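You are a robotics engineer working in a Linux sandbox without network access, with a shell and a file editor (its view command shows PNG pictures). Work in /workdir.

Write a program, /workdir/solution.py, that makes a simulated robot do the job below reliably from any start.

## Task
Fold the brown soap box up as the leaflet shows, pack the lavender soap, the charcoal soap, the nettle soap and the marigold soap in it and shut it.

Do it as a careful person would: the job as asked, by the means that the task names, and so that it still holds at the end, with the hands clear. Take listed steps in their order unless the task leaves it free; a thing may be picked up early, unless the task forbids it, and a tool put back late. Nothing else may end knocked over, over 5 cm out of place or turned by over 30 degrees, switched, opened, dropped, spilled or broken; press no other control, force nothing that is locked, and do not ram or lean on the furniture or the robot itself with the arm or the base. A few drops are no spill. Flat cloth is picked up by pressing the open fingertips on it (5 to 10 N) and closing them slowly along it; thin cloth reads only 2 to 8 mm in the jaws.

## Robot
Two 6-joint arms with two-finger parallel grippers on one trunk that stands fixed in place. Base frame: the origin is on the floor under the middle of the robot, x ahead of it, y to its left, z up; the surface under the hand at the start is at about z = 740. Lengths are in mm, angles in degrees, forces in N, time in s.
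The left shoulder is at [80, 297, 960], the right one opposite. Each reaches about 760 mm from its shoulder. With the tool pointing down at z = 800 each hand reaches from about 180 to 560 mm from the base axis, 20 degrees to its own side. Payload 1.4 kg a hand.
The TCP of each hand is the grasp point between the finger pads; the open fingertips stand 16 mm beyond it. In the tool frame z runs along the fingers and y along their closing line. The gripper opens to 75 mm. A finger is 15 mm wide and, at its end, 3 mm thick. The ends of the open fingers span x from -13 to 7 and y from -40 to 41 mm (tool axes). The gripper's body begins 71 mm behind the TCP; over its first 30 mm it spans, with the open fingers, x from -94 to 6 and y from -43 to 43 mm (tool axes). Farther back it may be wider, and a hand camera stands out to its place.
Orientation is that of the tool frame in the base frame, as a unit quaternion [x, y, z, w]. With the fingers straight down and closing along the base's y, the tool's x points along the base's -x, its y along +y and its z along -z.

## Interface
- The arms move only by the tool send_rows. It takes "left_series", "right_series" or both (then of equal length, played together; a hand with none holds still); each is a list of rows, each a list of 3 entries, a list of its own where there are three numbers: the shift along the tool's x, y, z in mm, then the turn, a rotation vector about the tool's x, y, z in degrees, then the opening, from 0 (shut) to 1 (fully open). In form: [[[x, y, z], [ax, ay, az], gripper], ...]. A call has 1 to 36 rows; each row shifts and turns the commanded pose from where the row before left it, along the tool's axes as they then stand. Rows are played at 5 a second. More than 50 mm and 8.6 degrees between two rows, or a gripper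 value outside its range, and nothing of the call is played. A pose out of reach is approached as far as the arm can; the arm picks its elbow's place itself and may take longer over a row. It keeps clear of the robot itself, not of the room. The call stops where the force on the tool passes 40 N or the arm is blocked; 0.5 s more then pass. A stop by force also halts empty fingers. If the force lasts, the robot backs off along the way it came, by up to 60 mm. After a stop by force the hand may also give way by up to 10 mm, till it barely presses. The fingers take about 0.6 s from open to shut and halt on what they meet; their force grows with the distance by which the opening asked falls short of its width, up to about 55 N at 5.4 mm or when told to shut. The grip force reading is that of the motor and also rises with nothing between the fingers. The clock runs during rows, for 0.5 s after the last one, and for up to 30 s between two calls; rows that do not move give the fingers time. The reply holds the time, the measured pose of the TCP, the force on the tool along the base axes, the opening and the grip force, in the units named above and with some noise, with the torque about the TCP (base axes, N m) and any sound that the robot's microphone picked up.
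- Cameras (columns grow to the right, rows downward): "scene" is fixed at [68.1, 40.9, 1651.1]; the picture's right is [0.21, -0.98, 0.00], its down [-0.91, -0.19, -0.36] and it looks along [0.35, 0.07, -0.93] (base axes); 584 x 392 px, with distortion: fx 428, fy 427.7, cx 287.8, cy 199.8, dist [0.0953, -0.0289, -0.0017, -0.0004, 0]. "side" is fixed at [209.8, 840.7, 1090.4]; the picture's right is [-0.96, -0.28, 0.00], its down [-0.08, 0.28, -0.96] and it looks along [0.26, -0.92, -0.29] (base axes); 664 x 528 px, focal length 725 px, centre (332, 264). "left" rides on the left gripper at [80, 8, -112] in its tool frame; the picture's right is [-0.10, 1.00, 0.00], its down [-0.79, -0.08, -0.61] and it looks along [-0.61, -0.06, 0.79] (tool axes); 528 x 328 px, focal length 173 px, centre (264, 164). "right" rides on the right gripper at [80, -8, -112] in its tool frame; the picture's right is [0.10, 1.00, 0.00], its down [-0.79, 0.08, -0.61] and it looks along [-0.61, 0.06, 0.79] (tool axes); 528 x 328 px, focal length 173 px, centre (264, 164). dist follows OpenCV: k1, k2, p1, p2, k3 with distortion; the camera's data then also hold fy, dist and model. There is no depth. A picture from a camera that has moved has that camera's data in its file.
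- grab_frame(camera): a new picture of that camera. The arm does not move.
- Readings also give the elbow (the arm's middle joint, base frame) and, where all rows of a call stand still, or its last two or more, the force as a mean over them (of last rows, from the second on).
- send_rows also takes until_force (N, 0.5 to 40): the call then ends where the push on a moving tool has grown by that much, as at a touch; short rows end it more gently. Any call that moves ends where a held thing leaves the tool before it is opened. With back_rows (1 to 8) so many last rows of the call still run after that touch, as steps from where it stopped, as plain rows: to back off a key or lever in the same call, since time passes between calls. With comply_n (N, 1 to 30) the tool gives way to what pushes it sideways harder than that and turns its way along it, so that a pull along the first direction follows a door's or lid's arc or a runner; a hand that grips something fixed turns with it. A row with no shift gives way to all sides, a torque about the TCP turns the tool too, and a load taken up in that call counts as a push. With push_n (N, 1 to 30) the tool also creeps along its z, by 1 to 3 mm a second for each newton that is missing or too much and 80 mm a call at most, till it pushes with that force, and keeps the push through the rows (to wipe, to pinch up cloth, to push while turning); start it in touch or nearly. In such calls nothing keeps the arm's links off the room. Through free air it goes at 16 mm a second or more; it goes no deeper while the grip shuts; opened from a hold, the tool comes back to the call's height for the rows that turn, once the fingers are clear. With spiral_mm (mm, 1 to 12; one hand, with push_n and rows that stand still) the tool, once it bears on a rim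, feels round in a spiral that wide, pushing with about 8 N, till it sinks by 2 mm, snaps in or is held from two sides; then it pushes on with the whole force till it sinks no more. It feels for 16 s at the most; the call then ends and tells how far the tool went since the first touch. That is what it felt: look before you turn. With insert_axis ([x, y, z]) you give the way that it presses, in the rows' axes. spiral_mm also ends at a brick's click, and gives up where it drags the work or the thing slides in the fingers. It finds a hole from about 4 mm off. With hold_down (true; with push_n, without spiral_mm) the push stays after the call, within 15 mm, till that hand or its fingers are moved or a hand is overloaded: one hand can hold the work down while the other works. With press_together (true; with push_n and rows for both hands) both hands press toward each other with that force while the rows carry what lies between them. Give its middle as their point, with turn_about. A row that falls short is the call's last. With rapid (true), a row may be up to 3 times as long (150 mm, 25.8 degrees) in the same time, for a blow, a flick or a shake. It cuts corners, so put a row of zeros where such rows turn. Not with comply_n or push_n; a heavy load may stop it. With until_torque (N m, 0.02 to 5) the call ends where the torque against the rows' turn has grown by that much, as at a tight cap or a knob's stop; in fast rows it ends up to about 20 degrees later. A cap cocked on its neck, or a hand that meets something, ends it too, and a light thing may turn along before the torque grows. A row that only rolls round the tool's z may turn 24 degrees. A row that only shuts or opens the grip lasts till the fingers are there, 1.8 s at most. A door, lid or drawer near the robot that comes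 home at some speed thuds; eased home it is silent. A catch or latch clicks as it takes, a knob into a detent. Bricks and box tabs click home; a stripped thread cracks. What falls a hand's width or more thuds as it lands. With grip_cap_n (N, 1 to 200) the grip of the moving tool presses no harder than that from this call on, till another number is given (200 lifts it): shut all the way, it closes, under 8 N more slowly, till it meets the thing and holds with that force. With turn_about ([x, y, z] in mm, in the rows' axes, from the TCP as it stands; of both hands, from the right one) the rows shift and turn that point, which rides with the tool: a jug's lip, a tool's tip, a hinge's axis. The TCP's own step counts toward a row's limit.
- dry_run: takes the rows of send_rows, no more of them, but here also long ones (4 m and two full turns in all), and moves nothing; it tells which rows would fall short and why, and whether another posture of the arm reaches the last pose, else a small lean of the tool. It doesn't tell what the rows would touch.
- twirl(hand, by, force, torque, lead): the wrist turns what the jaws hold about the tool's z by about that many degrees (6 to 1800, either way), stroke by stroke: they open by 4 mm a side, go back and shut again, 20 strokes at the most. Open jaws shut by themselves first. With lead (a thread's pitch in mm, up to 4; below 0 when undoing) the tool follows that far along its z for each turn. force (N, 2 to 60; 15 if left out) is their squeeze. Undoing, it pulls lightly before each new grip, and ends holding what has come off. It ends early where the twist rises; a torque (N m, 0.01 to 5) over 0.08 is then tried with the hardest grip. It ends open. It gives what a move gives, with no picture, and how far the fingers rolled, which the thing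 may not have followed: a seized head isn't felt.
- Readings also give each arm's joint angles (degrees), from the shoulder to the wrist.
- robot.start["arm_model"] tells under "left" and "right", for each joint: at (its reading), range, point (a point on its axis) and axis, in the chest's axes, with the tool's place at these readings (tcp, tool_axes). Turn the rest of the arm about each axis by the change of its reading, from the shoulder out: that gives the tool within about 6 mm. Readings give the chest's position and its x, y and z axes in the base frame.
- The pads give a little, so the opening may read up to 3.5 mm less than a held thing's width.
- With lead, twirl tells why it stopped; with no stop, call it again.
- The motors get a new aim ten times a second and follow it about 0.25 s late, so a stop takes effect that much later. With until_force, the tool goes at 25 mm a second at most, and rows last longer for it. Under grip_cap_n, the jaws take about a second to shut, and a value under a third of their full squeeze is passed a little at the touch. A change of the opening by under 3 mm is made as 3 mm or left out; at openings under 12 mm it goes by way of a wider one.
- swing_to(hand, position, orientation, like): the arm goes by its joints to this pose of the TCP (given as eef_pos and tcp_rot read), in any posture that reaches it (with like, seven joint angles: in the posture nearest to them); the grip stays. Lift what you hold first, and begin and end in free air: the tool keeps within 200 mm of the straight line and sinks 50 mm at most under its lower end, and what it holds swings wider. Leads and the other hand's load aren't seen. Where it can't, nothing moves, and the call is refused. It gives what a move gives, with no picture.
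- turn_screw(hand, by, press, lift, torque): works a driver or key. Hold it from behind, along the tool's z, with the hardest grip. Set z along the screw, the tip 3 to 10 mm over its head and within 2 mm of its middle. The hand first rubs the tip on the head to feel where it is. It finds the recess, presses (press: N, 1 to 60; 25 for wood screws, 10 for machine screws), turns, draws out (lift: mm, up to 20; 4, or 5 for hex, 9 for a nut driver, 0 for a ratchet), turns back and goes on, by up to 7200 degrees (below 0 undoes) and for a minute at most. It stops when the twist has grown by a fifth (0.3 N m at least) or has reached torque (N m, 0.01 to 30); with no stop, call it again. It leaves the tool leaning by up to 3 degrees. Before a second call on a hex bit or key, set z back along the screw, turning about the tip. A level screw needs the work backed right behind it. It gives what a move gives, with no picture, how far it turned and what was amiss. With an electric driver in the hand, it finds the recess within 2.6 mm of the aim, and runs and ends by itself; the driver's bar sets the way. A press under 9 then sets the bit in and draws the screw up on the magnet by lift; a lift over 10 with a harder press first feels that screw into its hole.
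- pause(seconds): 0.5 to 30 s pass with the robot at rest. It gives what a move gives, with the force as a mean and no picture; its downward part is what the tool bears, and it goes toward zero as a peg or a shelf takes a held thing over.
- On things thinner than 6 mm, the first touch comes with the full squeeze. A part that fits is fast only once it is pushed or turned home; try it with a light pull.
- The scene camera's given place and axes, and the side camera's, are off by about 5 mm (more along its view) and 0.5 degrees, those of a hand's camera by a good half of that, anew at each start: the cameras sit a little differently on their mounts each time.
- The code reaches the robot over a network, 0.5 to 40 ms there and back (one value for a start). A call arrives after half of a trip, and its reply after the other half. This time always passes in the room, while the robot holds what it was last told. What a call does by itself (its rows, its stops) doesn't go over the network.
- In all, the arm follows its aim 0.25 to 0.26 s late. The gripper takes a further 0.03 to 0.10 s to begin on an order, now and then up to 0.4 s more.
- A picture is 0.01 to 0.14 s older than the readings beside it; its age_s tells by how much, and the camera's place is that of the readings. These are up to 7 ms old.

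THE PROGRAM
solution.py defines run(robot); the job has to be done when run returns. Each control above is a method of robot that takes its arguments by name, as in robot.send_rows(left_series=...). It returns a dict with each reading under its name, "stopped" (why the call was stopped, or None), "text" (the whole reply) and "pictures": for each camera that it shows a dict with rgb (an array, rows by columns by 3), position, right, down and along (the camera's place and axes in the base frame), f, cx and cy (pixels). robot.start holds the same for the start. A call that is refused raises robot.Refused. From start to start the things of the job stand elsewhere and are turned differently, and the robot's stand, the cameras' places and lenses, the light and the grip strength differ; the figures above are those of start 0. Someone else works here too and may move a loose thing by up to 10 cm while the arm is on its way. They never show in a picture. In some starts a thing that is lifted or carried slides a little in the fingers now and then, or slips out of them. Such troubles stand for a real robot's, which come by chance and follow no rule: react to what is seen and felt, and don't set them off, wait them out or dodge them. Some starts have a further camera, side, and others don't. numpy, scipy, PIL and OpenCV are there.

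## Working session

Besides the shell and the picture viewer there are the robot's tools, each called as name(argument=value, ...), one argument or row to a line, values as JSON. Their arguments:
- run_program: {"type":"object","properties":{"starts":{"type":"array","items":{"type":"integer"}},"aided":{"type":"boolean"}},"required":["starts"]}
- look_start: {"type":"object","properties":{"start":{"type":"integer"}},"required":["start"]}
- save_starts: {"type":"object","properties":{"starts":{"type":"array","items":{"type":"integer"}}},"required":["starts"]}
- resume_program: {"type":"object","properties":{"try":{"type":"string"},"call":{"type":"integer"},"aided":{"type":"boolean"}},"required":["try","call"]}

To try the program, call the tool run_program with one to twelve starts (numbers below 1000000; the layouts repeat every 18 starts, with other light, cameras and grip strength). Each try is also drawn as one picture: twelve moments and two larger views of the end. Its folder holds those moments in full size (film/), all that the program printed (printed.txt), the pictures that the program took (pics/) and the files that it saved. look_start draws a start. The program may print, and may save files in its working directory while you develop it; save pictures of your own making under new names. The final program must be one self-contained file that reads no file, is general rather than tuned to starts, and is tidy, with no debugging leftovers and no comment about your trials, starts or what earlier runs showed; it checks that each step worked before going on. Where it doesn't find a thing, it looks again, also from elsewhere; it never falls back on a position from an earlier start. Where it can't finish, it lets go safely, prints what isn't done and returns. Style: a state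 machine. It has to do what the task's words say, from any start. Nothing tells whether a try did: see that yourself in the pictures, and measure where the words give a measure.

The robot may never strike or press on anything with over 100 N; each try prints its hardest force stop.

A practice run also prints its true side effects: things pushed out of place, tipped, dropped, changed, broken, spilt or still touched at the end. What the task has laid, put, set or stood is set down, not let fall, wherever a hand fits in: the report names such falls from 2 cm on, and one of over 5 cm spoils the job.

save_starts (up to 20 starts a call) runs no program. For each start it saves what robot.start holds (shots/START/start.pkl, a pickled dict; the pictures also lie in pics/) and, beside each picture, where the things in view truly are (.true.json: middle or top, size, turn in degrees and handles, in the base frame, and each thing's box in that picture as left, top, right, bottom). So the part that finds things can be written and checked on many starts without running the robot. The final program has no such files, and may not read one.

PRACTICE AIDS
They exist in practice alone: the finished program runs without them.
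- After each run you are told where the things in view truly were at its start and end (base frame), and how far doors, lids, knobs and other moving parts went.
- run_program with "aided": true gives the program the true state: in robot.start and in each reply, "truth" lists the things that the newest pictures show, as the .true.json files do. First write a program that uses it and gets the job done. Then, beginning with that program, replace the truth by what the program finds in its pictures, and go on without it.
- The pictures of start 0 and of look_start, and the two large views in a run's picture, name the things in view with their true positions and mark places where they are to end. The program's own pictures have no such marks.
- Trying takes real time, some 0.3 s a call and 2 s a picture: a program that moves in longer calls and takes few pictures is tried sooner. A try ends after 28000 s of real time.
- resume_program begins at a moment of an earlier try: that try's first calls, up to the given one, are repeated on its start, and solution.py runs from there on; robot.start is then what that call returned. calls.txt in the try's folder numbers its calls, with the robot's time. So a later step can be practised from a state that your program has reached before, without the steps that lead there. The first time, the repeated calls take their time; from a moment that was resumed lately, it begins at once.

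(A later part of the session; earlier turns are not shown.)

```bash
cd /workdir; wc -l src/*.py x1.py e9.py; cat src/a_geom.py src/b_arm.py
```

```text
  117 src/a_geom.py
  159 src/b_arm.py
  110 src/c_view.py
  160 src/d_box.py
  100 src/e_rig.py
   95 src/y_dev.py
  104 x1.py
   39 e9.py
  884 total
import cv2
import numpy as np
from scipy.ndimage import map_coordinates
from scipy.optimize import least_squares
from scipy.spatial.transform import Rotation

TABLE = 740.0
UP = np.array([0.0, 0.0, 1.0])


class Trouble(Exception):
    """A step did not work."""


# ---------------------------------------------------------------- geometry

def vec(*values):
    return np.array(values, float)


def sin(degrees):
    return np.sin(np.radians(degrees))


def cos(degrees):
    return np.cos(np.radians(degrees))


def bearing(x, y):
    return np.degrees(np.arctan2(y, x))


def wrap(degrees, period=360.0):
    return (degrees + period / 2) % period - period / 2


def rot(degrees):
    """The matrix of a rotation vector."""
    return cv2.Rodrigues(np.radians(np.array(degrees, float)))[0]


def unrot(matrix):
    return Rotation.from_matrix(matrix).as_rotvec(degrees=True)


def yaw(degrees):
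    return rot([0, 0, degrees])


def orient(heading, pitch=0.0, roll=0.0):
    """Tool pointing down, its slanted side (-x) toward the heading.

    The fingertips lead along the heading by pitch, and to its left by roll.
    """
    return yaw(heading) @ rot([0, -pitch, 0]) @ rot([roll, 0, 0]) @ np.diag([-1.0, 1.0, -1.0])


UPPER_ARM, FOREARM, WRIST = 264.0, vec(-60, 0, 245), 74.0
HAND = vec(44, 0, 166.3)
JOINT_LOW = vec(-148, -88, 20, -88, 2, -118)
JOINT_HIGH = vec(173, 118, 175, 88, 178, 118)
JOINT_STIFFNESS = vec(78, 78, 78, 11, 11, 11)  # N m per radian


def shoulder(side):
    """side is 1 for the left arm and -1 for the right one."""
    return vec(60, 300 * side, 960)


def chain(side, q):
    """The joints' places and axes, and the tool's rotation."""
    R = yaw(-side * q[0])
    places, axes = [shoulder(side), shoulder(side) + R @ [20, 0, 0]], [-side * UP]
    for angle, link in zip(q[1:4], (UP * UPPER_ARM, FOREARM, UP * WRIST)):
        axes.append(R[:, 1])
        R = R @ rot([0, angle, 0])
        places.append(places[-1] + R @ link)
    axes.append(-side * R[:, 0])
    R = R @ rot([side * (90 - q[4]), 0, 0]) @ yaw(-side * q[5])
    return np.array(places + places[-1:]), np.array(axes + [-side * R[:, 2]]), R


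def forward(side, q):
    """Joint angles to the pose of the TCP."""
    places, _, R = chain(side, q)
    return places[-1] + R @ HAND, R


def lead(side, q, point, force):
    """How far the soft joints' command must lead for a point of the tool to exert a force."""
    places, axes, R = chain(side, q)
    levers = (places[-1] + R @ (HAND + point) - places) / 1000
    return np.degrees((np.cross(levers, force) * axes).sum(1) / JOINT_STIFFNESS)


def inverse(side, p, R):
    """Joint angles for a pose of the TCP; the elbow is straight where it is too far."""
    w = p - R @ HAND - shoulder(side)
    swing = bearing(w[0], w[1])
    Q = yaw(-swing) @ R
    z = Q[:, 2]
    dip = bearing(z[0], -z[2])
    out, up = np.hypot(w[0], w[1]) - 20 - WRIST * cos(dip), w[2] + WRIST * sin(dip)
    a, b = UPPER_ARM, np.linalg.norm(FOREARM)
    c = np.clip(np.hypot(out, up), 30, a + b - 1e-6)
    q2 = 90 - bearing(out, up) - np.degrees(np.arccos((a * a + c * c - b * b) / (2 * a * c)))
    q3 = 180 - np.degrees(np.arccos((a * a + b * b - c * c) / (2 * a * b))) + bearing(FOREARM[2], -FOREARM[0])
    x = vec(-sin(dip), 0, -cos(dip))
    spin = bearing(Q[:, 0] @ x, Q[:, 0] @ np.cross(z, x))
    lean = np.degrees(np.arcsin(np.clip(z[1], -1, 1)))
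    return vec(-side * swing, q2, q3, dip + 90 - q2 - q3, 90 + side * lean, -side * spin)


def slack(q):
    """Degrees left to the nearest joint stop."""
    return min((q - JOINT_LOW).min(), (JOINT_HIGH - q).min())


# ---------------------------------------------------------------- arms

OPENING = 75.0
TIP = 16.0
ELBOW_BEND = 50.0  # with a straighter elbow the force readings are poor


class Aim:
    """A waypoint: where a point of the tool is to be, how the tool is turned, and what it exerts there."""

    def __init__(self, place, R, gap=None, point=(0, 0, TIP), force=(0, 0, 0)):
        self.place, self.R, self.gap = np.array(place, float), R, gap
        self.point, self.force = np.array(point, float), np.array(force, float)
        self.trim = np.zeros(6)

    @property
    def tcp(self):
        return self.place - self.R @ self.point

    def toward(self, other, t):
        here = self.tcp + self.R @ other.point
        aim = Aim(here + (other.place - here) * t, self.R @ rot(unrot(self.R.T @ other.R) * t), other.gap,
                  other.point, self.force + (other.force - self.force) * t)
        return aim.trimmed(self.trim + (other.trim - self.trim) * t)

    def trimmed(self, trim):
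        """The same waypoint with the joints' commands offset."""
        aim = Aim(self.place, self.R, self.gap, self.point, self.force)
        aim.trim = trim
        return aim

    def shifted(self, by, gap=None, force=(0, 0, 0)):
        return Aim(self.place + by, self.R, gap, self.point, force)


class Arm:
    """One arm. Poses are true ones: the errors of the readings are taken out."""

    def __init__(self, name, reply):
        self.name = name
        self.side = 1 if name == "left" else -1
        self.joint_error = np.zeros(6)
        self.base_error = np.zeros(3)
        self.read(reply)
        self.gap = OPENING
        self.give_in()
        picture = reply["pictures"][name]
        p, R = self.motor_pose
        self.eye = R.T @ (np.array(picture["position"]) - p), R.T @ camera_axes(picture)
        self.eye_shift = np.zeros(3)
        self.eye_turn = np.zeros(3)

    def read(self, reply):
        self.motor_pose = (np.array(reply[self.name + "_eef_pos"], float),
                           Rotation.from_quat(reply[self.name + "_tcp_rot"]).as_matrix())
        self.width = reply[self.name + "_width"]
        self.force = np.array(reply[self.name + "_force"], float)

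    def true(self, motor_pose):
        p, R = forward(self.side, inverse(self.side, *motor_pose) + self.joint_error)
        return p + self.base_error, R

    def joints(self, p, R):
        return inverse(self.side, p - self.base_error, R) - self.joint_error

    @property
    def pose(self):
        return self.true(self.motor_pose)

    def give_in(self):
        """After a stop the command is where the arm is."""
        self.sent = self.motor_pose
        self.aim = Aim(*self.pose, point=(0, 0, 0))

    def target(self, aim):
        """Joint angles for a waypoint; far from the shoulder the tool leans, as little as will do."""
        out = aim.place - shoulder(self.side)
        axis = np.cross(out, UP) / np.hypot(out[0], out[1])

        def leaning(lean):
            R = rot(axis * lean) @ aim.R
            q = self.joints(aim.place - R @ aim.point, R)
            return q, q[3] < JOINT_HIGH[3] - 7 and q[2] > ELBOW_BEND

        low = next((lean for lean in range(0, 70, 4) if leaning(lean)[1]), 70) - 4
        if low < 0:
            return leaning(0)[0]
        for step in (2, 1, 0.5, 0.25, 0.125):
            low += step * (not leaning(low + step)[1])
        return leaning(low + 0.125)[0]

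    def command(self, aim):
        q = self.target(aim)
        return q + lead(self.side, q, aim.point, aim.force) + aim.trim

    def point(self, on_tool):
        p, R = self.pose
        return p + R @ on_tool

    def corrected(self, limit):
        """The trim that takes up what the arm lags behind its aim, worth a push of limit N at the most."""
        aim = self.aim
        trim = aim.trim + self.target(aim) - inverse(self.side, *self.motor_pose)
        return trim * min(1.0, limit / (np.abs(trim / vec(0.4, 0.4, 0.3, 1.3, 1.0, 0.5)).max() + 1e-9))

    def miss(self):
        return np.linalg.norm(self.point(self.aim.point) - self.aim.place)

    def reaches(self, aim, spare=1.0):
        return slack(self.command(aim)) > spare

    def stride(self, joints, step, turn):
        """The number of rows that a run of joint angles needs."""
        poses = [forward(self.side, q) for q in joints]
        load = max(max(np.linalg.norm(b[0] - a[0]) / step, np.linalg.norm(unrot(a[1].T @ b[1])) / turn)
                   for a, b in zip(poses, poses[1:]))
        return max(1, int(np.ceil(load * (len(poses) - 1))))

    def rows(self, way, step=40.0, turn=8.0):
        """Rows along straight lines through the waypoints."""
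        rows, gap = [], self.gap
        for aim in way:
            gap = gap if aim.gap is None else aim.gap
            count = self.stride([self.command(self.aim.toward(aim, t)) for t in np.linspace(0, 1, 5)], step, turn)
            rows += [(self.command(self.aim.toward(aim, t)), gap) for t in np.arange(1, count + 1) / count]
            self.aim = aim
        return rows

    def swing_rows(self, way):
        """Rows through the waypoints that move the joints evenly, for free air."""
        rows, q, gap = [], inverse(self.side, *self.sent), self.gap
        for aim in way:
            gap = gap if aim.gap is None else aim.gap
            end = np.clip(self.command(aim), JOINT_LOW + 1, JOINT_HIGH - 1)
            count = self.stride(np.linspace(q, end, 7), 45, 8)
            rows += [(joints, gap) for joints in np.linspace(q, end, count + 1)[1:]]
            q, self.aim = end, aim
        return rows

    def series(self, rows):
        """The rows as send_rows takes them; the arm notes them as sent."""
        series = []
        for q, self.gap in rows:
            p, R = forward(self.side, np.clip(q, JOINT_LOW + 0.5, JOINT_HIGH - 0.5))
            p0, R0 = self.sent
            shift, spin = R0.T @ (p - p0), unrot(R0.T @ R)
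            shift *= min(1.0, 49.5 / (np.linalg.norm(shift) + 1e-9))
            spin *= min(1.0, 8.5 / (np.linalg.norm(spin) + 1e-9))
            series.append([shift.tolist(), spin.tolist(), float(np.clip(self.gap / OPENING, 0, 1))])
            self.sent = p0 + R0 @ shift, R0 @ rot(spin)
        return series

    def camera(self, picture):
        """True place and axes of the hand camera for one of its pictures."""
        R = camera_axes(picture) @ self.eye[1].T
        p, R = self.true((np.array(picture["position"]) - R @ self.eye[0], R))
        return p + R @ (self.eye[0] + self.eye_shift), R @ rot(self.eye_turn) @ self.eye[1]
```

```bash
cd /workdir; cat src/c_view.py src/d_box.py
```

```text
# ---------------------------------------------------------------- pictures

def camera_axes(picture):
    axes = np.column_stack([picture[key] for key in ("right", "down", "along")])
    return Rotation.from_matrix(axes).as_matrix()


class View:
    """A picture, its camera, and its colours relative to the bare table's."""

    def __init__(self, picture, place=None):
        self.picture = picture
        self.position, self.axes = place or (np.array(picture["position"], float), camera_axes(picture))
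        rgb = cv2.GaussianBlur(np.asarray(picture["rgb"], np.float32), (0, 0), 0.6) + 4
        self.height, self.width = rgb.shape[:2]
        grey = rgb.mean(2)
        warm = np.log(rgb[..., 0] / rgb[..., 2])
        green = np.log(rgb[..., 1] / np.sqrt(rgb[..., 0] * rgb[..., 2]))
        bright = grey > np.percentile(grey, 50)
        counts, edges = np.histogram(warm[bright], np.arange(-0.5, 1.5, 0.02))
        counts = counts * (edges[:-1] < np.percentile(warm[bright], 45))
        table = bright & (abs(warm - edges[np.convolve(counts, np.ones(5), "same").argmax()] - 0.01) < 0.08)
        self.grey = grey / np.median(grey[table])
        self.warm = warm - np.median(warm[table])
        self.green = green - np.median(green[table])

    def local(self, points):
        return (np.asarray(points, float) - self.position) @ self.axes

    def pixels(self, local):
        """Pixels of points given in the camera's axes."""
        c = self.picture
        depth = np.maximum(local[..., 2], 1.0)
        x, y = local[..., 0] / depth, local[..., 1] / depth
        if c.get("dist") is not None:
            k1, k2, p1, p2, k3 = c["dist"]
            r2 = np.minimum(x * x + y * y, 1.5)
            gain = 1 + k1 * r2 + k2 * r2 ** 2 + k3 * r2 ** 3
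            x, y = (x * gain + 2 * p1 * x * y + p2 * (r2 + 2 * x * x),
                    y * gain + p1 * (r2 + 2 * y * y) + 2 * p2 * x * y)
        return np.stack([c["f"] * x + c["cx"], c.get("fy", c["f"]) * y + c["cy"]], -1)

    def project(self, points):
        return self.pixels(self.local(points))

    def shows(self, pixels, border=3):
        x, y = pixels[..., 0], pixels[..., 1]
        return (x > border) & (x < self.width - 1 - border) & (y > border) & (y < self.height - 1 - border)

    def plan(self, image, xs, ys, z):
        """An image laid out on the level z: rows go along x, columns along y."""
        points = np.stack(np.broadcast_arrays(xs[:, None], ys[None], z), -1)
        pixels = self.project(points).astype(np.float32)
        return cv2.remap(image.astype(np.float32), pixels[..., 0], pixels[..., 1], cv2.INTER_LINEAR)

    def cardness(self):
        """1 on card, -1 on what is plainly something else, 0 where it is too dark to tell."""
        card = np.clip((self.warm - 0.28) / 0.1, -1, 1)
        card = np.minimum(card, np.clip((1.05 - self.warm) / 0.1, -1, 1))
        card = np.minimum(card, np.clip((0.22 - abs(self.green)) / 0.05, -1, 1))
        return card * (self.grey > 0.33)


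def sample(image, pixels):
    return map_coordinates(image, [pixels[..., 1], pixels[..., 0]], order=1, mode="nearest")


def peak(strength, places):
    """Place and height of each row's strongest response, between the samples."""
    best = strength.argmax(1)
    near = np.clip(best[:, None] + np.arange(-2, 3), 0, len(places) - 1)
    weight = np.take_along_axis(strength, near, 1).clip(1e-6) ** 2
    return (weight * places[near]).sum(1) / weight.sum(1), strength.max(1)


def normals(view, points, along, outward):
    """Pixels of edge points, and the edges' outward normals in the picture."""
    pixels = view.project(points)
    run = view.project(points + along) - pixels
    normal = np.column_stack([-run[:, 1], run[:, 0]]) / (np.linalg.norm(run, axis=1)[:, None] + 1e-9)
    return pixels, normal * np.sign(((view.project(points + outward) - pixels) * normal).sum(1))[:, None]


# Outlines of an open finger in the tool frame: two ends, and the way out of the finger.
FINGER_EDGES = [((-7.8, 37.5, 11.2), (-20.3, 37.5, -4.8), (0, -1, 0)),
                ((-20.3, 37.5, -4.8), (-33.6, 37.5, -26.8), (0, -1, 0)),
                ((8, 40.3, 11.2), (8, 43.5, -6.8), (0, 1, 0)),
                ((8, 43.5, -9.8), (8, 56.4, -40.8), (0, 1, 0))]


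def find_eye_shift(arm, pictures):
    """How far the hand camera sits off its given place, from the open fingers' outline."""
    edges = np.array([np.array(edge) * [1, sign, 1] for edge in FINGER_EDGES for sign in (1, -1)])
    a, b, outward = np.repeat(edges, 9, 0).transpose(1, 0, 2)
    points = a + (b - a) * np.tile(np.linspace(0.1, 0.9, 9), len(edges))[:, None]
    view = View(pictures[0], arm.eye)
    grey = np.mean([View(picture).grey for picture in pictures], 0)
    shift = np.zeros(3)
    for reach in (14, 10, 6, 4, 3):
        pixels, normal = normals(view, points - shift, (b - a) / 50, outward)
        steps = np.arange(-reach - 1, reach + 1.1, 0.5)
        line = sample(grey, pixels[:, None] + normal[:, None] * steps[:, None])
        rise = line[:, 4:] - line[:, :-4]
        rough = peak(rise / (line[:, :-4] + 0.15), steps[2:-2])[0]
        found = pixels + normal * peak(rise * (abs(steps[2:-2] - rough[:, None]) < 2.2), steps[2:-2])[0][:, None]
        shift = least_squares(lambda s: ((view.project(points - s) - found) * normal).sum(1), shift,
                              loss="cauchy", f_scale=max(0.4, reach / 6)).x
    return shift


# ---------------------------------------------------------------- the box
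# Box frame: the origin is on the table under the middle of the base, u points to the lid, v to its left.

CARD = 2.6
SIDE_V, END_U, EAR_U, WALL = 91.4, 74.1, 70.8, 39.3
TOP_U, INNER_U, LID_U, FLAP_U, WING_V = -113.4, -120.3, 113.4, 251.0, 86.3

# The left half of the flat blank's outline, from the inner wall to the tuck flap.
HALF_BLANK = [(-157.5, 0), (-157.5, 32), (-160.5, 33), (-160.5, 67), (-157.5, 68), (-157.5, 85.9), (-121.4, 88.7),
              (-121.4, 118.7), (-101.5, 128.7), (-71, 128.7), (-71, 130.7), (71, 130.7), (71, 128.7),
              (97.5, 128.7), (117.3, 118.7), (117.3, 86.3), (119.2, 86.3), (126.2, 100.3), (139.3, 110.4),
              (154.4, 118), (233.5, 118), (245.3, 87.1), (251, 86.3), (251, 82.6), (282.8, 70.4), (282.8, 0)]


def mirrored(half):
    return np.array(half + [(u, -v) for u, v in half[::-1] if v], float)


BLANK = mirrored(HALF_BLANK)


def rim(polygon, spacing=3.0):
    """Points along a clockwise outline, with its direction and outward normal there."""
    points, along = [], []
    for a, b in zip(polygon, np.roll(polygon, -1, 0)):
        length = np.linalg.norm(b - a)
        for t in np.arange(3, length - 2.99, spacing):
            points.append(a + (b - a) * t / length)
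            along.append((b - a) / length)
    points, along = (np.pad(x, ((0, 0), (0, 1))) for x in (points, along))
    return points, along, np.cross(UP, along)


def panels():
    """Name: parent, flat outline, a point of the crease, and the axis that the panel folds about."""
    table = {
        "base": (None, [(-END_U, 0), (-END_U, 90), (END_U, 90), (END_U, 0)], 0, 0),
        "front": ("base", [(TOP_U, 0), (TOP_U, 88.7), (-END_U, 88.7), (-END_U, 0)], -END_U, 1),
        "top": ("front", [(INNER_U, 0), (INNER_U, 88.7), (TOP_U, 88.7), (TOP_U, 0)], TOP_U, 1),
        "inner": ("top", HALF_BLANK[:6] + [(INNER_U, 88.7), (INNER_U, 0)], INNER_U, 1),
        "back": ("base", [(END_U, 0), (END_U, 88.7), (LID_U, 88.7), (LID_U, 0)], END_U, -1),
        "lid": ("back", [(LID_U, 0), (LID_U, WING_V), (FLAP_U, WING_V), (FLAP_U, 0)], LID_U, -1),
        "flap": ("lid", [(FLAP_U, 0)] + HALF_BLANK[-3:], FLAP_U, -1)}
    table = {name: (parent, mirrored(half), vec(u, 0, CARD / 2), vec(0, sign, 0))
             for name, (parent, half, u, sign) in table.items()}
    for side, hand in ((1, "left"), (-1, "right")):
        for name, parent, outline, u, v, axis in (
                ("side", "base", [(-71, SIDE_V), (-71, 130.7), (71, 130.7), (71, SIDE_V)], 0, SIDE_V, (side, 0, 0)),
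                ("front ear", hand + " side", [(-121.4, 94)] + HALF_BLANK[7:10] + [(-71, 94)], -EAR_U, 0, (0, 1, 0)),
                ("back ear", hand + " side", [(71, 94)] + HALF_BLANK[12:15] + [(117.3, 94)], EAR_U, 0, (0, -1, 0)),
                ("wing", "lid", HALF_BLANK[16:22], 0, WING_V, (side, 0, 0))):
            outline = np.array(outline[::side], float) * [1, side]
            table[hand + " " + name] = parent, outline, vec(u, v * side, CARD / 2), vec(*axis)
    return table


PANELS = panels()


class Box:
    """Where the box lies and how far each panel is folded."""

    def __init__(self, x, y, heading):
        self.x, self.y, self.heading = x, y, heading
        self.folds = dict.fromkeys(PANELS, 0.0)

    def at(self, points):
        return np.asarray(points, float) @ yaw(self.heading).T + [self.x, self.y, TABLE]

    def local(self, points):
        return (np.asarray(points, float) - [self.x, self.y, TABLE]) @ yaw(self.heading)

    def frames(self):
        """For each panel the turn and shift that take its flat points to the base frame."""
        frames = {None: (yaw(self.heading), vec(self.x, self.y, TABLE))}
        for name, (parent, _, point, axis) in PANELS.items():
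            (R, t), turn = frames[parent], rot(axis * self.folds[name])
            frames[name] = R @ turn, R @ (point - turn @ point) + t
        return frames


def find_blank(views):
    """The flat blank's rough place, by laying its shape over the table seen from above."""
    cell = 4.0
    xs, ys = np.arange(-150, 1100, cell), np.arange(-750, 750, cell)
    card = np.clip(sum(view.plan(view.cardness(), xs, ys, TABLE + CARD) for view in views), -1, 1)
    best = None
    for heading in np.arange(-180, 180, 2.0):
        corners = (BLANK @ yaw(heading)[:2, :2].T / cell + 80)[:, ::-1]
        shape = cv2.fillPoly(np.zeros((161, 161), np.uint8), [np.int32(corners * 16)], 1, shift=4)
        border = cv2.dilate(shape, np.ones((9, 9), np.uint8)) - shape
        pattern = shape / shape.sum() - 0.6 * border / border.sum()
        score = cv2.matchTemplate(card, pattern.astype(np.float32), cv2.TM_CCORR) / 1.6
        i, j = np.unravel_index(score.argmax(), score.shape)
        if best is None or score[i, j] > best[0]:
            best = score[i, j], Box(xs[i + 80], ys[j + 80], heading)
    return best


def place_camera(view, box, rough):
    """Moves the view's camera so that the flat blank's outline fits; tells whether it did."""
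    points, along, outward = rim(BLANK)
    clear = ~((abs(points[:, 1]) < 98) & (abs(abs(points[:, 0]) - 119) < 4))
    turn = yaw(box.heading)
    points, along, outward = box.at(points[clear]), along[clear] @ turn.T, outward[clear] @ turn.T
    if rough:
        card = cv2.GaussianBlur(view.cardness().astype(np.float32), (0, 0), 2)
        probes = [view.local(points[::3] + outward[::3] * d) for d in (-12, 12)]

        def fit(spin):
            inside, outside = (view.pixels(probe @ rot(spin)) for probe in probes)
            return ((sample(card, inside) - sample(card, outside)) * view.shows(inside) * view.shows(outside)).sum()

        grid = np.arange(-10, 10.1, 2)
        view.axes = view.axes @ rot(max(((a, b, c) for a in grid for b in grid for c in (-6, -3, 0, 3, 6)), key=fit))
    for reach in (16, 12, 8, 5, 3, 2, 2):
        edge = points + np.outer(((view.position - points) * outward).sum(1) < 0, UP * CARD)
        pixels, normal = normals(view, edge, along, outward)
        steps = np.arange(-reach - 3, reach + 3.1, 0.5)
        line = pixels[:, None] + normal[:, None] * steps[:, None]
        warm, grey = sample(view.warm, line), sample(view.grey, line)
        plausible = (warm[:, :-12] > 0.3) & (warm[:, :-12] < 1) & (warm[:, 12:] < 0.25) & (grey[:, 12:] > 0.45)
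        offset, strength = peak((warm[:, 4:-8] - warm[:, 8:-4]) * plausible, steps[6:-6])
        good = (strength > 0.12) & view.shows(pixels) & (view.local(edge)[:, 2] > 20)
        if good.sum() < 80:
            return False
        found, local = (pixels + normal * offset[:, None])[good], view.local(edge[good])

        def misses(x):
            return ((view.pixels((local - x[:3]) @ rot(x[3:] / 4)) - found) * normal[good]).sum(1)

        result = least_squares(lambda x: np.r_[misses(x), x * 0.03], np.zeros(6), loss="cauchy",
                               f_scale=max(0.5, reach / 4), max_nfev=8)
        view.position, view.axes = view.position + view.axes @ result.x[:3], view.axes @ rot(result.x[3:] / 4)
    return (abs(misses(result.x)) < 0.5).sum() > max(130, 0.75 * good.sum())


def calibrate(arms, box, sightings):
    """Fits both arms' errors and the blank's place to the sightings (arm, picture, camera on the box)."""
    eye_shifts = [arm.eye_shift for arm in arms]
    start = vec(box.x, box.y, box.heading)
    spread = np.r_[np.tile([0.5, 0.6, 0.7, 5, 4, 4, 20, 20, 20, 0.7, 0.7, 0.7, 0.35, 0.35, 0.35], 2), 10, 10, 2]

    def misses(x):
        box.x, box.y, box.heading = start + x[30:]
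        out = [x / spread]
        for arm, eye_shift, own in zip(arms, eye_shifts, x[:30].reshape(2, 15)):
            arm.joint_error, arm.base_error = own[:6].copy(), own[6:9].copy()
            arm.eye_shift, arm.eye_turn = eye_shift + own[9:12], own[12:].copy()
            usual = vec(380, 100 * arm.side, 820), orient(0)
            out.append((arm.true(usual)[0] - usual[0]) / 6)
        for arm, picture, (position, axes) in sightings:
            p, R = arm.camera(picture)
            out += [(p - box.at(position)) / 0.7, unrot(R @ (yaw(box.heading) @ axes).T) / 0.17]
        return np.concatenate(out)

    rest = misses(least_squares(misses, np.zeros(33), x_scale=spread, loss="soft_l1", max_nfev=25).x)
    return np.sqrt(np.mean(rest[39:] ** 2))
```

```bash
cd /workdir; cat src/e_rig.py src/y_dev.py x1.py e9.py; cat mk.sh last.sh lab.py
```

```text
# ---------------------------------------------------------------- the robot

class Rig:
    """Both arms, the cameras and what is known about the box."""

    def __init__(self, robot):
        self.robot = robot
        self.left, self.right = self.arms = [Arm(name, robot.start) for name in ("left", "right")]
        self.box = None
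        self.reply = robot.start

    def take(self, reply):
        self.reply = reply
        for arm in self.arms:
            arm.read(reply)

    def play(self, plans, **options):
        """Plays rows for one arm or both; tells whether all of them ran."""
        count = max(len(rows) for rows in plans.values())
        plans = {arm: rows + rows[-1:] * (count - len(rows)) for arm, rows in plans.items()}
        for first in range(0, count, 36):
            series = {arm.name + "_series": arm.series(rows[first:first + 36]) for arm, rows in plans.items()}
            self.take(self.robot.send_rows(**series, **options))
            if self.reply["stopped"] or "out of reach" in self.reply["text"]:
                for arm in plans:
                    arm.give_in()
                return False
        return True

    def move(self, arm, *way, step=40.0, turn=8.0, **options):
        return self.play({arm: arm.rows(way, step, turn)}, **options)

    def trace(self, ways, limit=15.0, step=15.0):
        """Goes through waypoints one call each, leaning on the soft joints as much as the load asks."""
        for aims in zip(*ways.values()):
            if not self.play({arm: arm.rows([aim.trimmed(arm.corrected(limit))], step)
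                              for arm, aim in zip(ways, aims)}):
                return False
        return True

    def settle(self, *arms, within=1.2, limit=4.0):
        """Takes up what the arms fall short of their aims in free air."""
        for _ in range(3):
            ways = {arm: [arm.aim] for arm in arms if arm.miss() > within}
            if not ways:
                break
            self.trace(ways, limit)

    def swing(self, ways):
        return self.play({arm: arm.swing_rows(way) for arm, way in ways.items()})

    def rest(self, seconds=0.5):
        self.take(self.robot.pause(seconds=seconds))

    def picture(self, name):
        return self.robot.grab_frame(camera=name)["pictures"][name]

    def look(self, arm):
        picture = self.picture(arm.name)
        return View(picture, arm.camera(picture))

    def aside(self, arm):
        return Aim((290, 330 * arm.side, 915), orient(0, 10), OPENING)

    def on_box(self, place, heading=0.0, pitch=0.0, roll=0.0, gap=None, point=(0, 0, TIP), force=(0, 0, 0)):
        """A waypoint given in the box frame."""
        box = self.box
        return Aim(box.at(place), orient(box.heading + heading, pitch, roll), gap, point, yaw(box.heading) @ force)


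def survey(rig):
    """Finds the blank, and looks at it from several sides to learn the arms' errors."""
    rig.swing({arm: [rig.aside(arm)] for arm in rig.arms})
    score, rig.box = find_blank([View(rig.picture("scene"))])
    if score < 0.5:
        raise Trouble("the blank is not to be seen")
    box = rig.box
    middle = box.at([20, 0, 0])
    sightings = []
    for arm in rig.arms:
        pictures = []
        for x, y, z, heading, pitch, roll in ((0, 90, 170, 0, 15, 10), (-20, 60, 140, 75, 25, 0),
                                              (0, 20, 110, 35, 5, -15), (30, 70, 110, 0, 20, 28),
                                              (-30, 110, 130, 50, 0, 0)):
            p = vec(np.clip(middle[0] + x, 340, 430), middle[1] * 0.7 + y * arm.side, TABLE + z)
            rig.swing({arm: [Aim(p, orient(-heading * arm.side, pitch, -roll * arm.side), OPENING, (0, 0, 0))]})
            rig.rest()
            pictures.append(rig.picture(arm.name))
        rig.swing({arm: [rig.aside(arm)]})
        arm.eye_shift = find_eye_shift(arm, pictures)
        for picture in pictures:
            view = View(picture, arm.camera(picture))
            if place_camera(view, box, rough=True):
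                sightings.append((arm, picture, (box.local(view.position), yaw(-box.heading) @ view.axes)))
    misfit = calibrate(rig.arms, box, sightings)
    note("survey", score, len(sightings), misfit, box.x, box.y, box.heading)
    for arm in rig.arms:
        note(arm.name, arm.joint_error, arm.base_error, arm.eye_shift, arm.eye_turn)


# ---- dev hooks
import pickle, builtins, copy
np.set_printoptions(suppress=True, linewidth=200, precision=1)
_f = open('out.txt', 'w')
def note(*a):
    builtins.print(*[round(float(x), 2) if isinstance(x, (float, np.floating)) else x for x in a], file=_f, flush=True)
class Spy:
    def __init__(s, robot):
        s.robot = robot; s.start = robot.start; s.Refused = robot.Refused; s.n = 0; s.T = {}; s.seen = []; s.log = []; s.truth(robot.start)
    def truth(s, r):
        if r.get('truth') is not None and r.get('pictures'):
            s.seen = []
            for t in r['truth']:
                k = t['name'].replace('brown soap box', '').strip() or 'box'; s.T[k] = t; s.seen.append(k)
    def __getattr__(s, name):
        def call(**kw):
            r = getattr(s.robot, name)(**kw); s.n += 1; s.truth(r)
            if name == 'grab_frame':
                s.log.append(dict(n=s.n, cam=kw['camera'], pic=r['pictures'][kw['camera']], T=dict(s.T), seen=list(s.seen)))
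            elif name != 'dry_run':
                extra = [l for l in r['text'].split('\n') if not l.startswith(('t:', 'left_', 'right_', 'chest', 'left joints allow', 'right joints allow'))]
                if extra or r['stopped']: note('   !', s.n, r['stopped'], extra)
            return r
        return call
SAVED = {}; TOLD = {}
def keep(rig, tag):
    spy = rig.robot; d = {k: v for k, v in rig.__dict__.items() if k not in ('robot', 'reply')}
    SAVED[tag] = pickle.dumps(dict(n=spy.n, T=spy.T, d=dump(d)))
    pickle.dump(SAVED, open('keep.pkl', 'wb')); note('== keep', tag, 'call', spy.n, 't', rig.reply.get('t'))
def dump(x):
    if isinstance(x, (Arm, Box, Aim)): return ('@', type(x).__name__, {k: dump(v) for k, v in x.__dict__.items()})
    if isinstance(x, dict): return {k: dump(v) for k, v in x.items()}
    if isinstance(x, list): return [dump(v) for v in x]
    return x
def undump(x):
    if isinstance(x, tuple) and len(x) == 3 and isinstance(x[0], str) and x[0] == '@':
        o = object.__new__(globals()[x[1]]); o.__dict__.update(undump(x[2])); return o
    if isinstance(x, dict): return {k: undump(v) for k, v in x.items()}
    if isinstance(x, list): return [undump(v) for v in x]
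    return x
def begin(robot, resume=None):
    spy = Spy(robot)
    if not resume: return Rig(spy)
    SAVED.update(pickle.load(open('/workdir/runs/%s/keep.pkl' % resume[0], 'rb')))
    k = pickle.loads(SAVED[resume[1]]); rig = object.__new__(Rig); rig.__dict__.update(undump(k['d']))
    rig.left, rig.right = rig.arms; rig.robot = spy; rig.reply = robot.start; spy.n = k['n']; spy.T = k['T']
    if 'folds' not in rig.box.__dict__: rig.box.folds = dict.fromkeys(PANELS, 0.0)
    for a in rig.arms:
        if 'aim' not in a.__dict__: a.aim = Aim(*a.true(a.sent), point=(0, 0, 0))
        if 'trim' not in a.aim.__dict__: a.aim.trim = np.zeros(6)
    return rig
def finish(rig):
    for e in rig.robot.log:
        if e['cam'] in ('left', 'right'): e['place'] = getattr(rig, e['cam']).camera(e['pic'])
    pickle.dump(rig.robot.log, open('log.pkl', 'wb'))
def say(rig, arm, tag=''):
    a = arm.aim; R1 = arm.pose[1]; b = rig.box; Q = yaw(-b.heading)
    note(arm.name[0], rig.robot.n, 'aim', b.local(a.place), Q @ a.force if a.force.any() else '', 'tip', b.local(arm.point(a.point)), 'rot', Q @ unrot(R1 @ a.R.T), 'F', Q @ arm.force, 'w', arm.width, 'sl %.0f' % slack(inverse(arm.side, *arm.sent)), tag)
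def angles(rig, *cams):
    seen = set(); T = rig.robot.T
    for c in cams: rig.picture(c); seen |= set(rig.robot.seen)
    short = lambda k: ''.join(w[0] for w in k.split()).upper()
    b = T['box']
    now = {short(k): '%.0f' % T[k]['now'] for k in sorted(seen) if 'now' in T[k]}
    if 'box' in seen: now['box'] = '%d,%d,%d/%d/%d' % (*b['centre'], b['yaw'] + 90, b['tilt'])
    out = ' '.join('%s=%s' % (k, v) for k, v in now.items() if v != TOLD.get(k, '0') and (v != '-0' or k in TOLD)); TOLD.update(now)
    return '[' + out + ']'

def tpose(rig):
    b = rig.robot.T['box']; return vec(b['centre'][0], b['centre'][1], b['yaw'] + 90)
def sync(rig, *cams):
    b = rig.box
    if not hasattr(rig, 'off'): rig.off = vec(b.x, b.y, b.heading) - tpose(rig); note('off', rig.off)
    s = angles(rig, *cams); b.x, b.y, b.heading = tpose(rig) + rig.off
    return s
def ang(rig, k): return rig.robot.T[k]['now']

TNAME = {'front': 'front wall', 'top': 'wall top', 'inner': 'inner wall', 'back': 'back wall', 'lid': 'lid', 'flap': 'lid flap', 'left wing': 'left lid wing', 'right wing': 'right lid wing'}
def tbox(T, off=(0, 0, 0)):
    b = T['box']; box = Box(*(vec(b['centre'][0], b['centre'][1], b['yaw'] + 90) + off))
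    for k in PANELS:
        t = T.get(TNAME.get(k, k))
        if t and 'now' in t: box.folds[k] = t['now']
    return box
def overlay(view, box, scale=2, colour=(0, 255, 0)):
    im = cv2.resize(np.ascontiguousarray(view.picture['rgb'][..., ::-1]), None, fx=scale, fy=scale, interpolation=cv2.INTER_CUBIC)
    return wire(im, view, box, scale, colour)
def wire(im, view, box, scale, colour):
    F = box.frames()
    for k, (_, o, _, _) in PANELS.items():
        R, t = F[k]; P = np.c_[o, np.full(len(o), CARD / 2)] @ R.T + t
        if (view.local(P)[:, 2] > 10).all():
            cv2.polylines(im, [np.int32(((view.project(P) + .5) * scale - .5) * 16)], True, colour, 1, cv2.LINE_AA, 4)
    return im

def hold(rig,arm,u,v,f,lean=35,fv=0,fu=0):
    h=lambda z,f=0:rig.on_box([u,v,z],0,5,-arm.side*lean,0,force=(fu*(f>0),fv*(f>0),-f))
    rig.swing({arm:[h(70)]});rig.move(arm,h(3),h(3,f),step=15)
def unhold(rig,arm):
    a=arm.aim;rig.move(arm,a.shifted((0,0,0)),a.shifted((0,0,10)),a.shifted((0,0,80)),step=20)
def side(rig,A,H):
    s=A.side;W=rig.on_box
    hold(rig,H,-10,-s*15,25,fv=s*6)
    def p(th,d=0,N=0,T=0,z=0):
        a=vec(0,s*cos(th),sin(th));n=vec(0,-s*sin(th),cos(th))
        return W(vec(-15,s*SIDE_V,z)+(WALL+d)*a,0,0,-s*5,75,(0,s*37.5,TIP),-N*a+T*n)
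    rig.swing({A:[p(0,10,z=70)]})
    rig.move(A,p(0,10,z=15),p(0,8,T=-3),step=12);say(rig,A,'down')
    rig.move(A,p(0,0,15,-3),step=14);say(rig,A,'push')
    rig.move(A,p(2,0,16,2),p(18,0,15,8),p(34,0,12,10),step=10);say(rig,A,angles(rig,A.name))
    rig.move(A,p(30),p(20,20),step=15);note('rest',sync(rig,A.name));assert ang(rig,A.name+' side')>6
    def c(th,f=0,r=27):
        a=vec(0,s*cos(th),sin(th));n=vec(0,-s*sin(th),cos(th))
        return W(vec(0,s*SIDE_V,1.3)+r*a-4*n,0,0,-s*np.interp(th,(20,60,100),(40,25,5)),0,force=f*n)
    lo=lambda v,z,f=(0,0,0):W([0,s*v,z],0,0,-s*40,0,force=f)
    def polar():
        _,v,z=rig.box.local(A.point(vec(0,0,TIP)));return bearing(s*v-SIDE_V,z-1.3),np.hypot(s*v-SIDE_V,z-1.3)
    rig.move(A,lo(145,25),lo(140,1,(0,0,-2)),lo(124,1,(0,-s*3,-1)),step=12);say(rig,A,'under')
    F=7;ph,r=polar()
    for i in range(10):
        t=ph+8;a=vec(0,s*cos(t),sin(t));n=vec(0,-s*sin(t),cos(t))
        rig.move(A,W(vec(0,s*SIDE_V,1.3)+(min(r,38)-2)*a,0,0,-s*40,0,force=F*n-0.3*F*a),step=14)
        p0=ph;ph,r=polar();note('  F',F,'ph',ph,'r',r)
        if ph>50 or r>44: break
        if ph-p0<6: F=min(F+1.5,14)
    rig.move(A,c(ph,0,38),c(25,0,40),lo(140,8),step=15);note('rest',sync(rig,A.name));th=ang(rig,A.name+' side')
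    rig.move(A,lo(115,3,(0,-s*1,0)),c(th+15,5),step=10);say(rig,A)
    for th in (60,75,90,105,118,130,140):
        rig.trace({A:[c(th,5)]},8)
        if th in(60,90,118,140):say(rig,A,angles(rig,A.name) if th in(90,140) else '')
    rig.move(A,c(110,0,32),c(80,0,36),c(55,0,40),W([0,s*135,70],0,0,-s*20),step=15);note('rest',sync(rig,A.name))
    unhold(rig,H)
def ear(rig,A,e,first,top):
    s=A.side;W=rig.on_box
    def tw(ph,gap,h=16,out=1,turn=None):
        t=ph if turn is None else turn
        return W(vec(e*EAR_U,s*(SIDE_V+out),h)+35*vec(e*cos(ph),-s*sin(ph),0),-s*(t if e>0 else 180-t),0,0,gap)
    rig.swing({A:[tw(0,50,75,7,first)]})
    rig.move(A,tw(0,50,16,7,first),step=20);rig.settle(A,within=2);rig.move(A,tw(first,0),tw(first,0));say(rig,A,angles(rig,A.name))
    rig.move(A,*[tw(ph,0) for ph in np.linspace(first,top,9)[1:]]);say(rig,A,angles(rig,A.name))
    back=0.535*top
    rig.move(A,*[tw(ph,0) for ph in np.linspace(top,back,4)[1:]],tw(back,18,16,4),tw(back,18,16,4),tw(back,18,70,6),step=20);note('rest',sync(rig,A.name))
def squeeze_ear(rig,A):
    s=A.side;W=rig.on_box
    def p(along,inner,outer,h=18):
        return W([EAR_U+along,s*(SIDE_V-(inner+outer)/2),h],0,0,0,inner-outer)
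    rig.move(A,p(42,22,-22,70),p(42,22,-22),step=20)
    rig.move(A,p(10,24,-20),p(-6,24,-16),p(-18,20,-8),p(-26,14,-3),step=8);say(rig,A,angles(rig,A.name))
    rig.move(A,p(-26,1.5,1.5),p(-26,1.5,1.5));say(rig,A,angles(rig,A.name))
    rig.move(A,p(-26,14,-2),p(-18,22,-4),p(-6,24,-10),p(10,24,-18),p(16,24,-20),p(16,24,-20,70),step=12);note('rest',sync(rig,A.name))
def ears(rig,A,H):
    hold(rig,H,0,H.side*45,15,35)
    ear(rig,A,-1,25,162);ear(rig,A,1,0,120);squeeze_ear(rig,A)
    rig.swing({A:[rig.on_box([0,A.side*130,130],0,0,0,40)]})
    unhold(rig,H)
def front(rig,A,H):
    W=rig.on_box;s=A.side;v0=s*18
    hold(rig,H,0,-s*50,26,35,fu=-5);say(rig,H)
    def p(th,d=0,N=0,T=0,z=0,gap=75):
        a=vec(-cos(th),0,sin(th));n=vec(sin(th),0,cos(th))
        return W(vec(-END_U,v0,z)+(83.4+d)*a,-s*90,3,s*5*max(0,1-th/45),gap,(0,-s*gap/2,TIP),-N*a+T*n)
    rig.swing({A:[p(0,8,z=90)]})
    rig.move(A,p(0,8,z=15),p(0,5,T=-3),step=12)
    rig.move(A,p(0,0,11,-4),step=12);say(rig,A)
    way=[p(2,0,11,1),p(12,0,11,2),p(24,-1,11,2),p(34,-3,11,2),p(46,-7,11,2)]
    rig.move(A,*way,step=12);say(rig,A,angles(rig,A.name))
    rig.move(A,p(32,-2,6),p(20,0,2),p(12,12),p(0,10,z=4),step=15);note('rest',sync(rig,A.name))
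    th=ang(rig,'front wall')+0.5*ang(rig,'wall top')+0.45*ang(rig,'inner wall');z=-min(25,83*sin(th)-3)
    rig.move(A,p(th,0,4,0,z),p(th+15,0,5,2,z),p(55,0,4,3,z),step=12);say(rig,A,angles(rig,A.name))
    rig.move(A,p(70,0,2,3,z),p(85,0,0,3,z),step=12);say(rig,A,angles(rig,A.name,'side'))
def crease(rig,A):
    W=rig.on_box;s=A.side;v0=s*22
    def q(ph,gap,lean=0,up=9,f=0,du=0):
        return W(vec(-END_U-39.3*cos(ph)-up*sin(lean)+du,v0,1.3+39.3*sin(ph)+up),-s*90,8,-s*lean,gap,force=(-f*sin(ph),0,-f))
    rig.move(A,q(82,12),q(82,0),q(82,0),step=12);say(rig,A,angles(rig,A.name))
    rig.move(A,q(65,0,3,9,3),q(45,0,8,9,5),q(25,0,13,9,6),q(5,0,18,9,6),step=12);say(rig,A,angles(rig,A.name))
    rig.move(A,q(22,0,0),q(22,44,0,9,0,-8),q(22,44,0,9,0,-8),q(22,44,0,60,0,-8),step=15);note('rest',sync(rig,A.name,'side'))
def roll(rig,A):
    W=rig.on_box;s=A.side;v0=s*22
    a=lambda t:vec(-cos(t),0,sin(t))
    def q(ph,al,be,gap,lean=0,r=25,out=0):
        t=ph+al+be
        return W(vec(-END_U,v0,1.3)+39.3*a(ph)+6.9*a(ph+al)+r*a(t)+(1.3+out)*a(t-90),-s*90,8,s*lean,gap,(0,s*(gap/2+1),TIP))
    ph,al,be=[ang(rig,k) for k in('front wall','wall top','inner wall')]
    rig.move(A,q(ph,al,be,0,10,out=20).shifted(50*UP,0),q(ph,al,be,0,10,out=20),step=15);say(rig,A)
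    for w in((35,55,5,0,10),(50,65,5,10,10),(65,75,8,30,10),(78,85,10,45,10),(86,95,15,55,10),(90,100,30,55,8),(90,100,45,50,5),(90,95,62,35,2),(90,90,80,20,0)):
        rig.trace({A:[q(*w)]},12);say(rig,A,angles(rig,A.name))
        if w[2] in(8,30,62):rig.picture('side')
    p=lambda gap:W([-END_U+3.4,v0,12],-s*90,8,0,gap)
    rig.move(A,p(6),p(6));say(rig,A,angles(rig,A.name))
    rig.move(A,p(40),p(40),p(40).shifted(70*UP),step=15);note('rest',sync(rig,A.name,'side'))
def shift(rig,A,x,y,h):
    s=A.side;W=rig.on_box;b=rig.box
    g=lambda gap,z,out=1:W([0,s*(SIDE_V+out),z],0,0,0,gap)
    rig.swing({A:[g(40,75,8)]});rig.move(A,g(40,16,8),step=20);rig.settle(A,within=2);rig.move(A,g(0,16),g(0,16))
    b.x,b.y,b.heading=x,y,h
    rig.move(A,g(0,16),step=15,turn=4);rig.settle(A)
    rig.move(A,g(0,16,6),g(24,16,8),g(24,16,8),g(24,75,8),step=20);note('shift',sync(rig,A.name))

def land(rig,A,aim):
    rig.move(A,aim.shifted(12*UP),step=20);rig.settle(A,within=2)
    for f in (4,7,10,13):
        rig.move(A,aim.shifted(0*UP,None,-f*UP),step=8)
        if A.point(aim.point)[2]<aim.place[2]+1.2:break
    say(rig,A,'down');return f
def press(rig,H,u,v,f,heading=0,lean=0,fu=0,fv=0):
    h=lambda z,k=0:rig.on_box([u,v,z],H.side*heading,0,-H.side*lean,0,force=(fu*k,fv*k,-f*k))
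    rig.swing({H:[h(90)]});rig.move(H,h(15),step=25);rig.move(H,h(3),h(3,1),step=10)
def lid_up(rig,A,H):
    W=rig.on_box;s=A.side
    press(rig,H,25,-s*22,28,55,10,fv=s*8)
    def p(th,v,N=0,T=0,z=0,r=92):
        a=vec(cos(th),0,sin(th));n=vec(-sin(th),0,cos(th))
        return W(vec(END_U,s*v,z)+r*a,0,5,-s*3,50,(0,s*25,TIP),T*n-N*vec(0,s,0))
    rig.swing({A:[p(0,127,z=70)]})
    f=land(rig,A,p(0,127))
    rig.move(A,p(0,118,12,-f/2),step=14);say(rig,A,'push')
    rig.move(A,p(1,118,12,0),p(10,118,12,2),step=10);say(rig,A,angles(rig,A.name))
    rig.move(A,p(24,117,11,3),p(36,116,9,3),p(46,116,8,3),step=10);say(rig,A,angles(rig,A.name))
    rig.move(A,p(25,117,5,1),p(20,117,0),p(20,132),step=15);note('rest',sync(rig,A.name,'side'))
    unhold(rig,H);press(rig,H,-15,-s*30,22,68)
    def c(th,v,T=0,r=100,under=8,roll=40):
        a=vec(cos(th),0,sin(th));n=vec(-sin(th),0,cos(th))
        return W(vec(END_U,s*v,0)+r*a-under*n,0,5,-s*roll,0,force=T*n)
    rig.move(A,c(12,140),c(12,105),step=15);say(rig,A,angles(rig,A.name))
    for th in (30,50,70,85,95):
        rig.move(A,c(th,100,2),step=15);say(rig,A,angles(rig,A.name))
    rig.picture('side')
    rig.move(A,c(70,100),c(45,100),c(40,150),step=15);note('rest',sync(rig,A.name,'side'))
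    unhold(rig,H)
def park(rig):
    rig.swing({a:[a.aim.shifted(UP*max(0,TABLE+130-a.aim.place[2])),rig.aside(a)] for a in rig.arms})
def run(robot):
    rig=begin(robot,('048_start9','near'));L,R=rig.arms;W=rig.on_box;b=rig.box
    lid_up(rig,R,L);park(rig)
    rig.rest();keep(rig,'lid')
    finish(rig)
#!/bin/bash
# mk.sh exp.py : dev build
cat src/[a-x]_*.py src/y_dev.py $1 > solution.py; python3 -m py_compile solution.py
#!/bin/bash
# last.sh [cols scale filter]: print out.txt of the newest run and tile its pictures
D=$(ls -d runs/*/ | sort -V | tail -1); echo $D; cat $D/out.txt 2>/dev/null| sed "s/ sl [0-9]*//; s/\.0\b//g; s/  */ /g" | cut -c1-260; tail -5 $D/printed.txt | cut -c1-300
if [ -n "$1" ]; then F=$(ls $D/pics/*.png | grep -v '/000_' | grep -E "${3:-png}"); echo $F | sed "s#$D/pics/##g"; python3 mont.py v/a.png $1 $2 $F; fi
import pickle,glob,sys
from mont import mont
exec(''.join(open(f).read() for f in sorted(glob.glob('/workdir/src/[a-y]_*.py'))).replace("open('out.txt', 'w')","__import__('sys').stdout"))
def state(run,tag):
    K=pickle.loads(pickle.load(open('/workdir/runs/%s/keep.pkl'%run,'rb'))[tag]);return undump(K['d'])
def log(run):
    L=pickle.load(open('/workdir/runs/%s/log.pkl'%run,'rb'));T={}
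    for e in L: T=dict(T,**e['T']);e['T']=T
    return L
```

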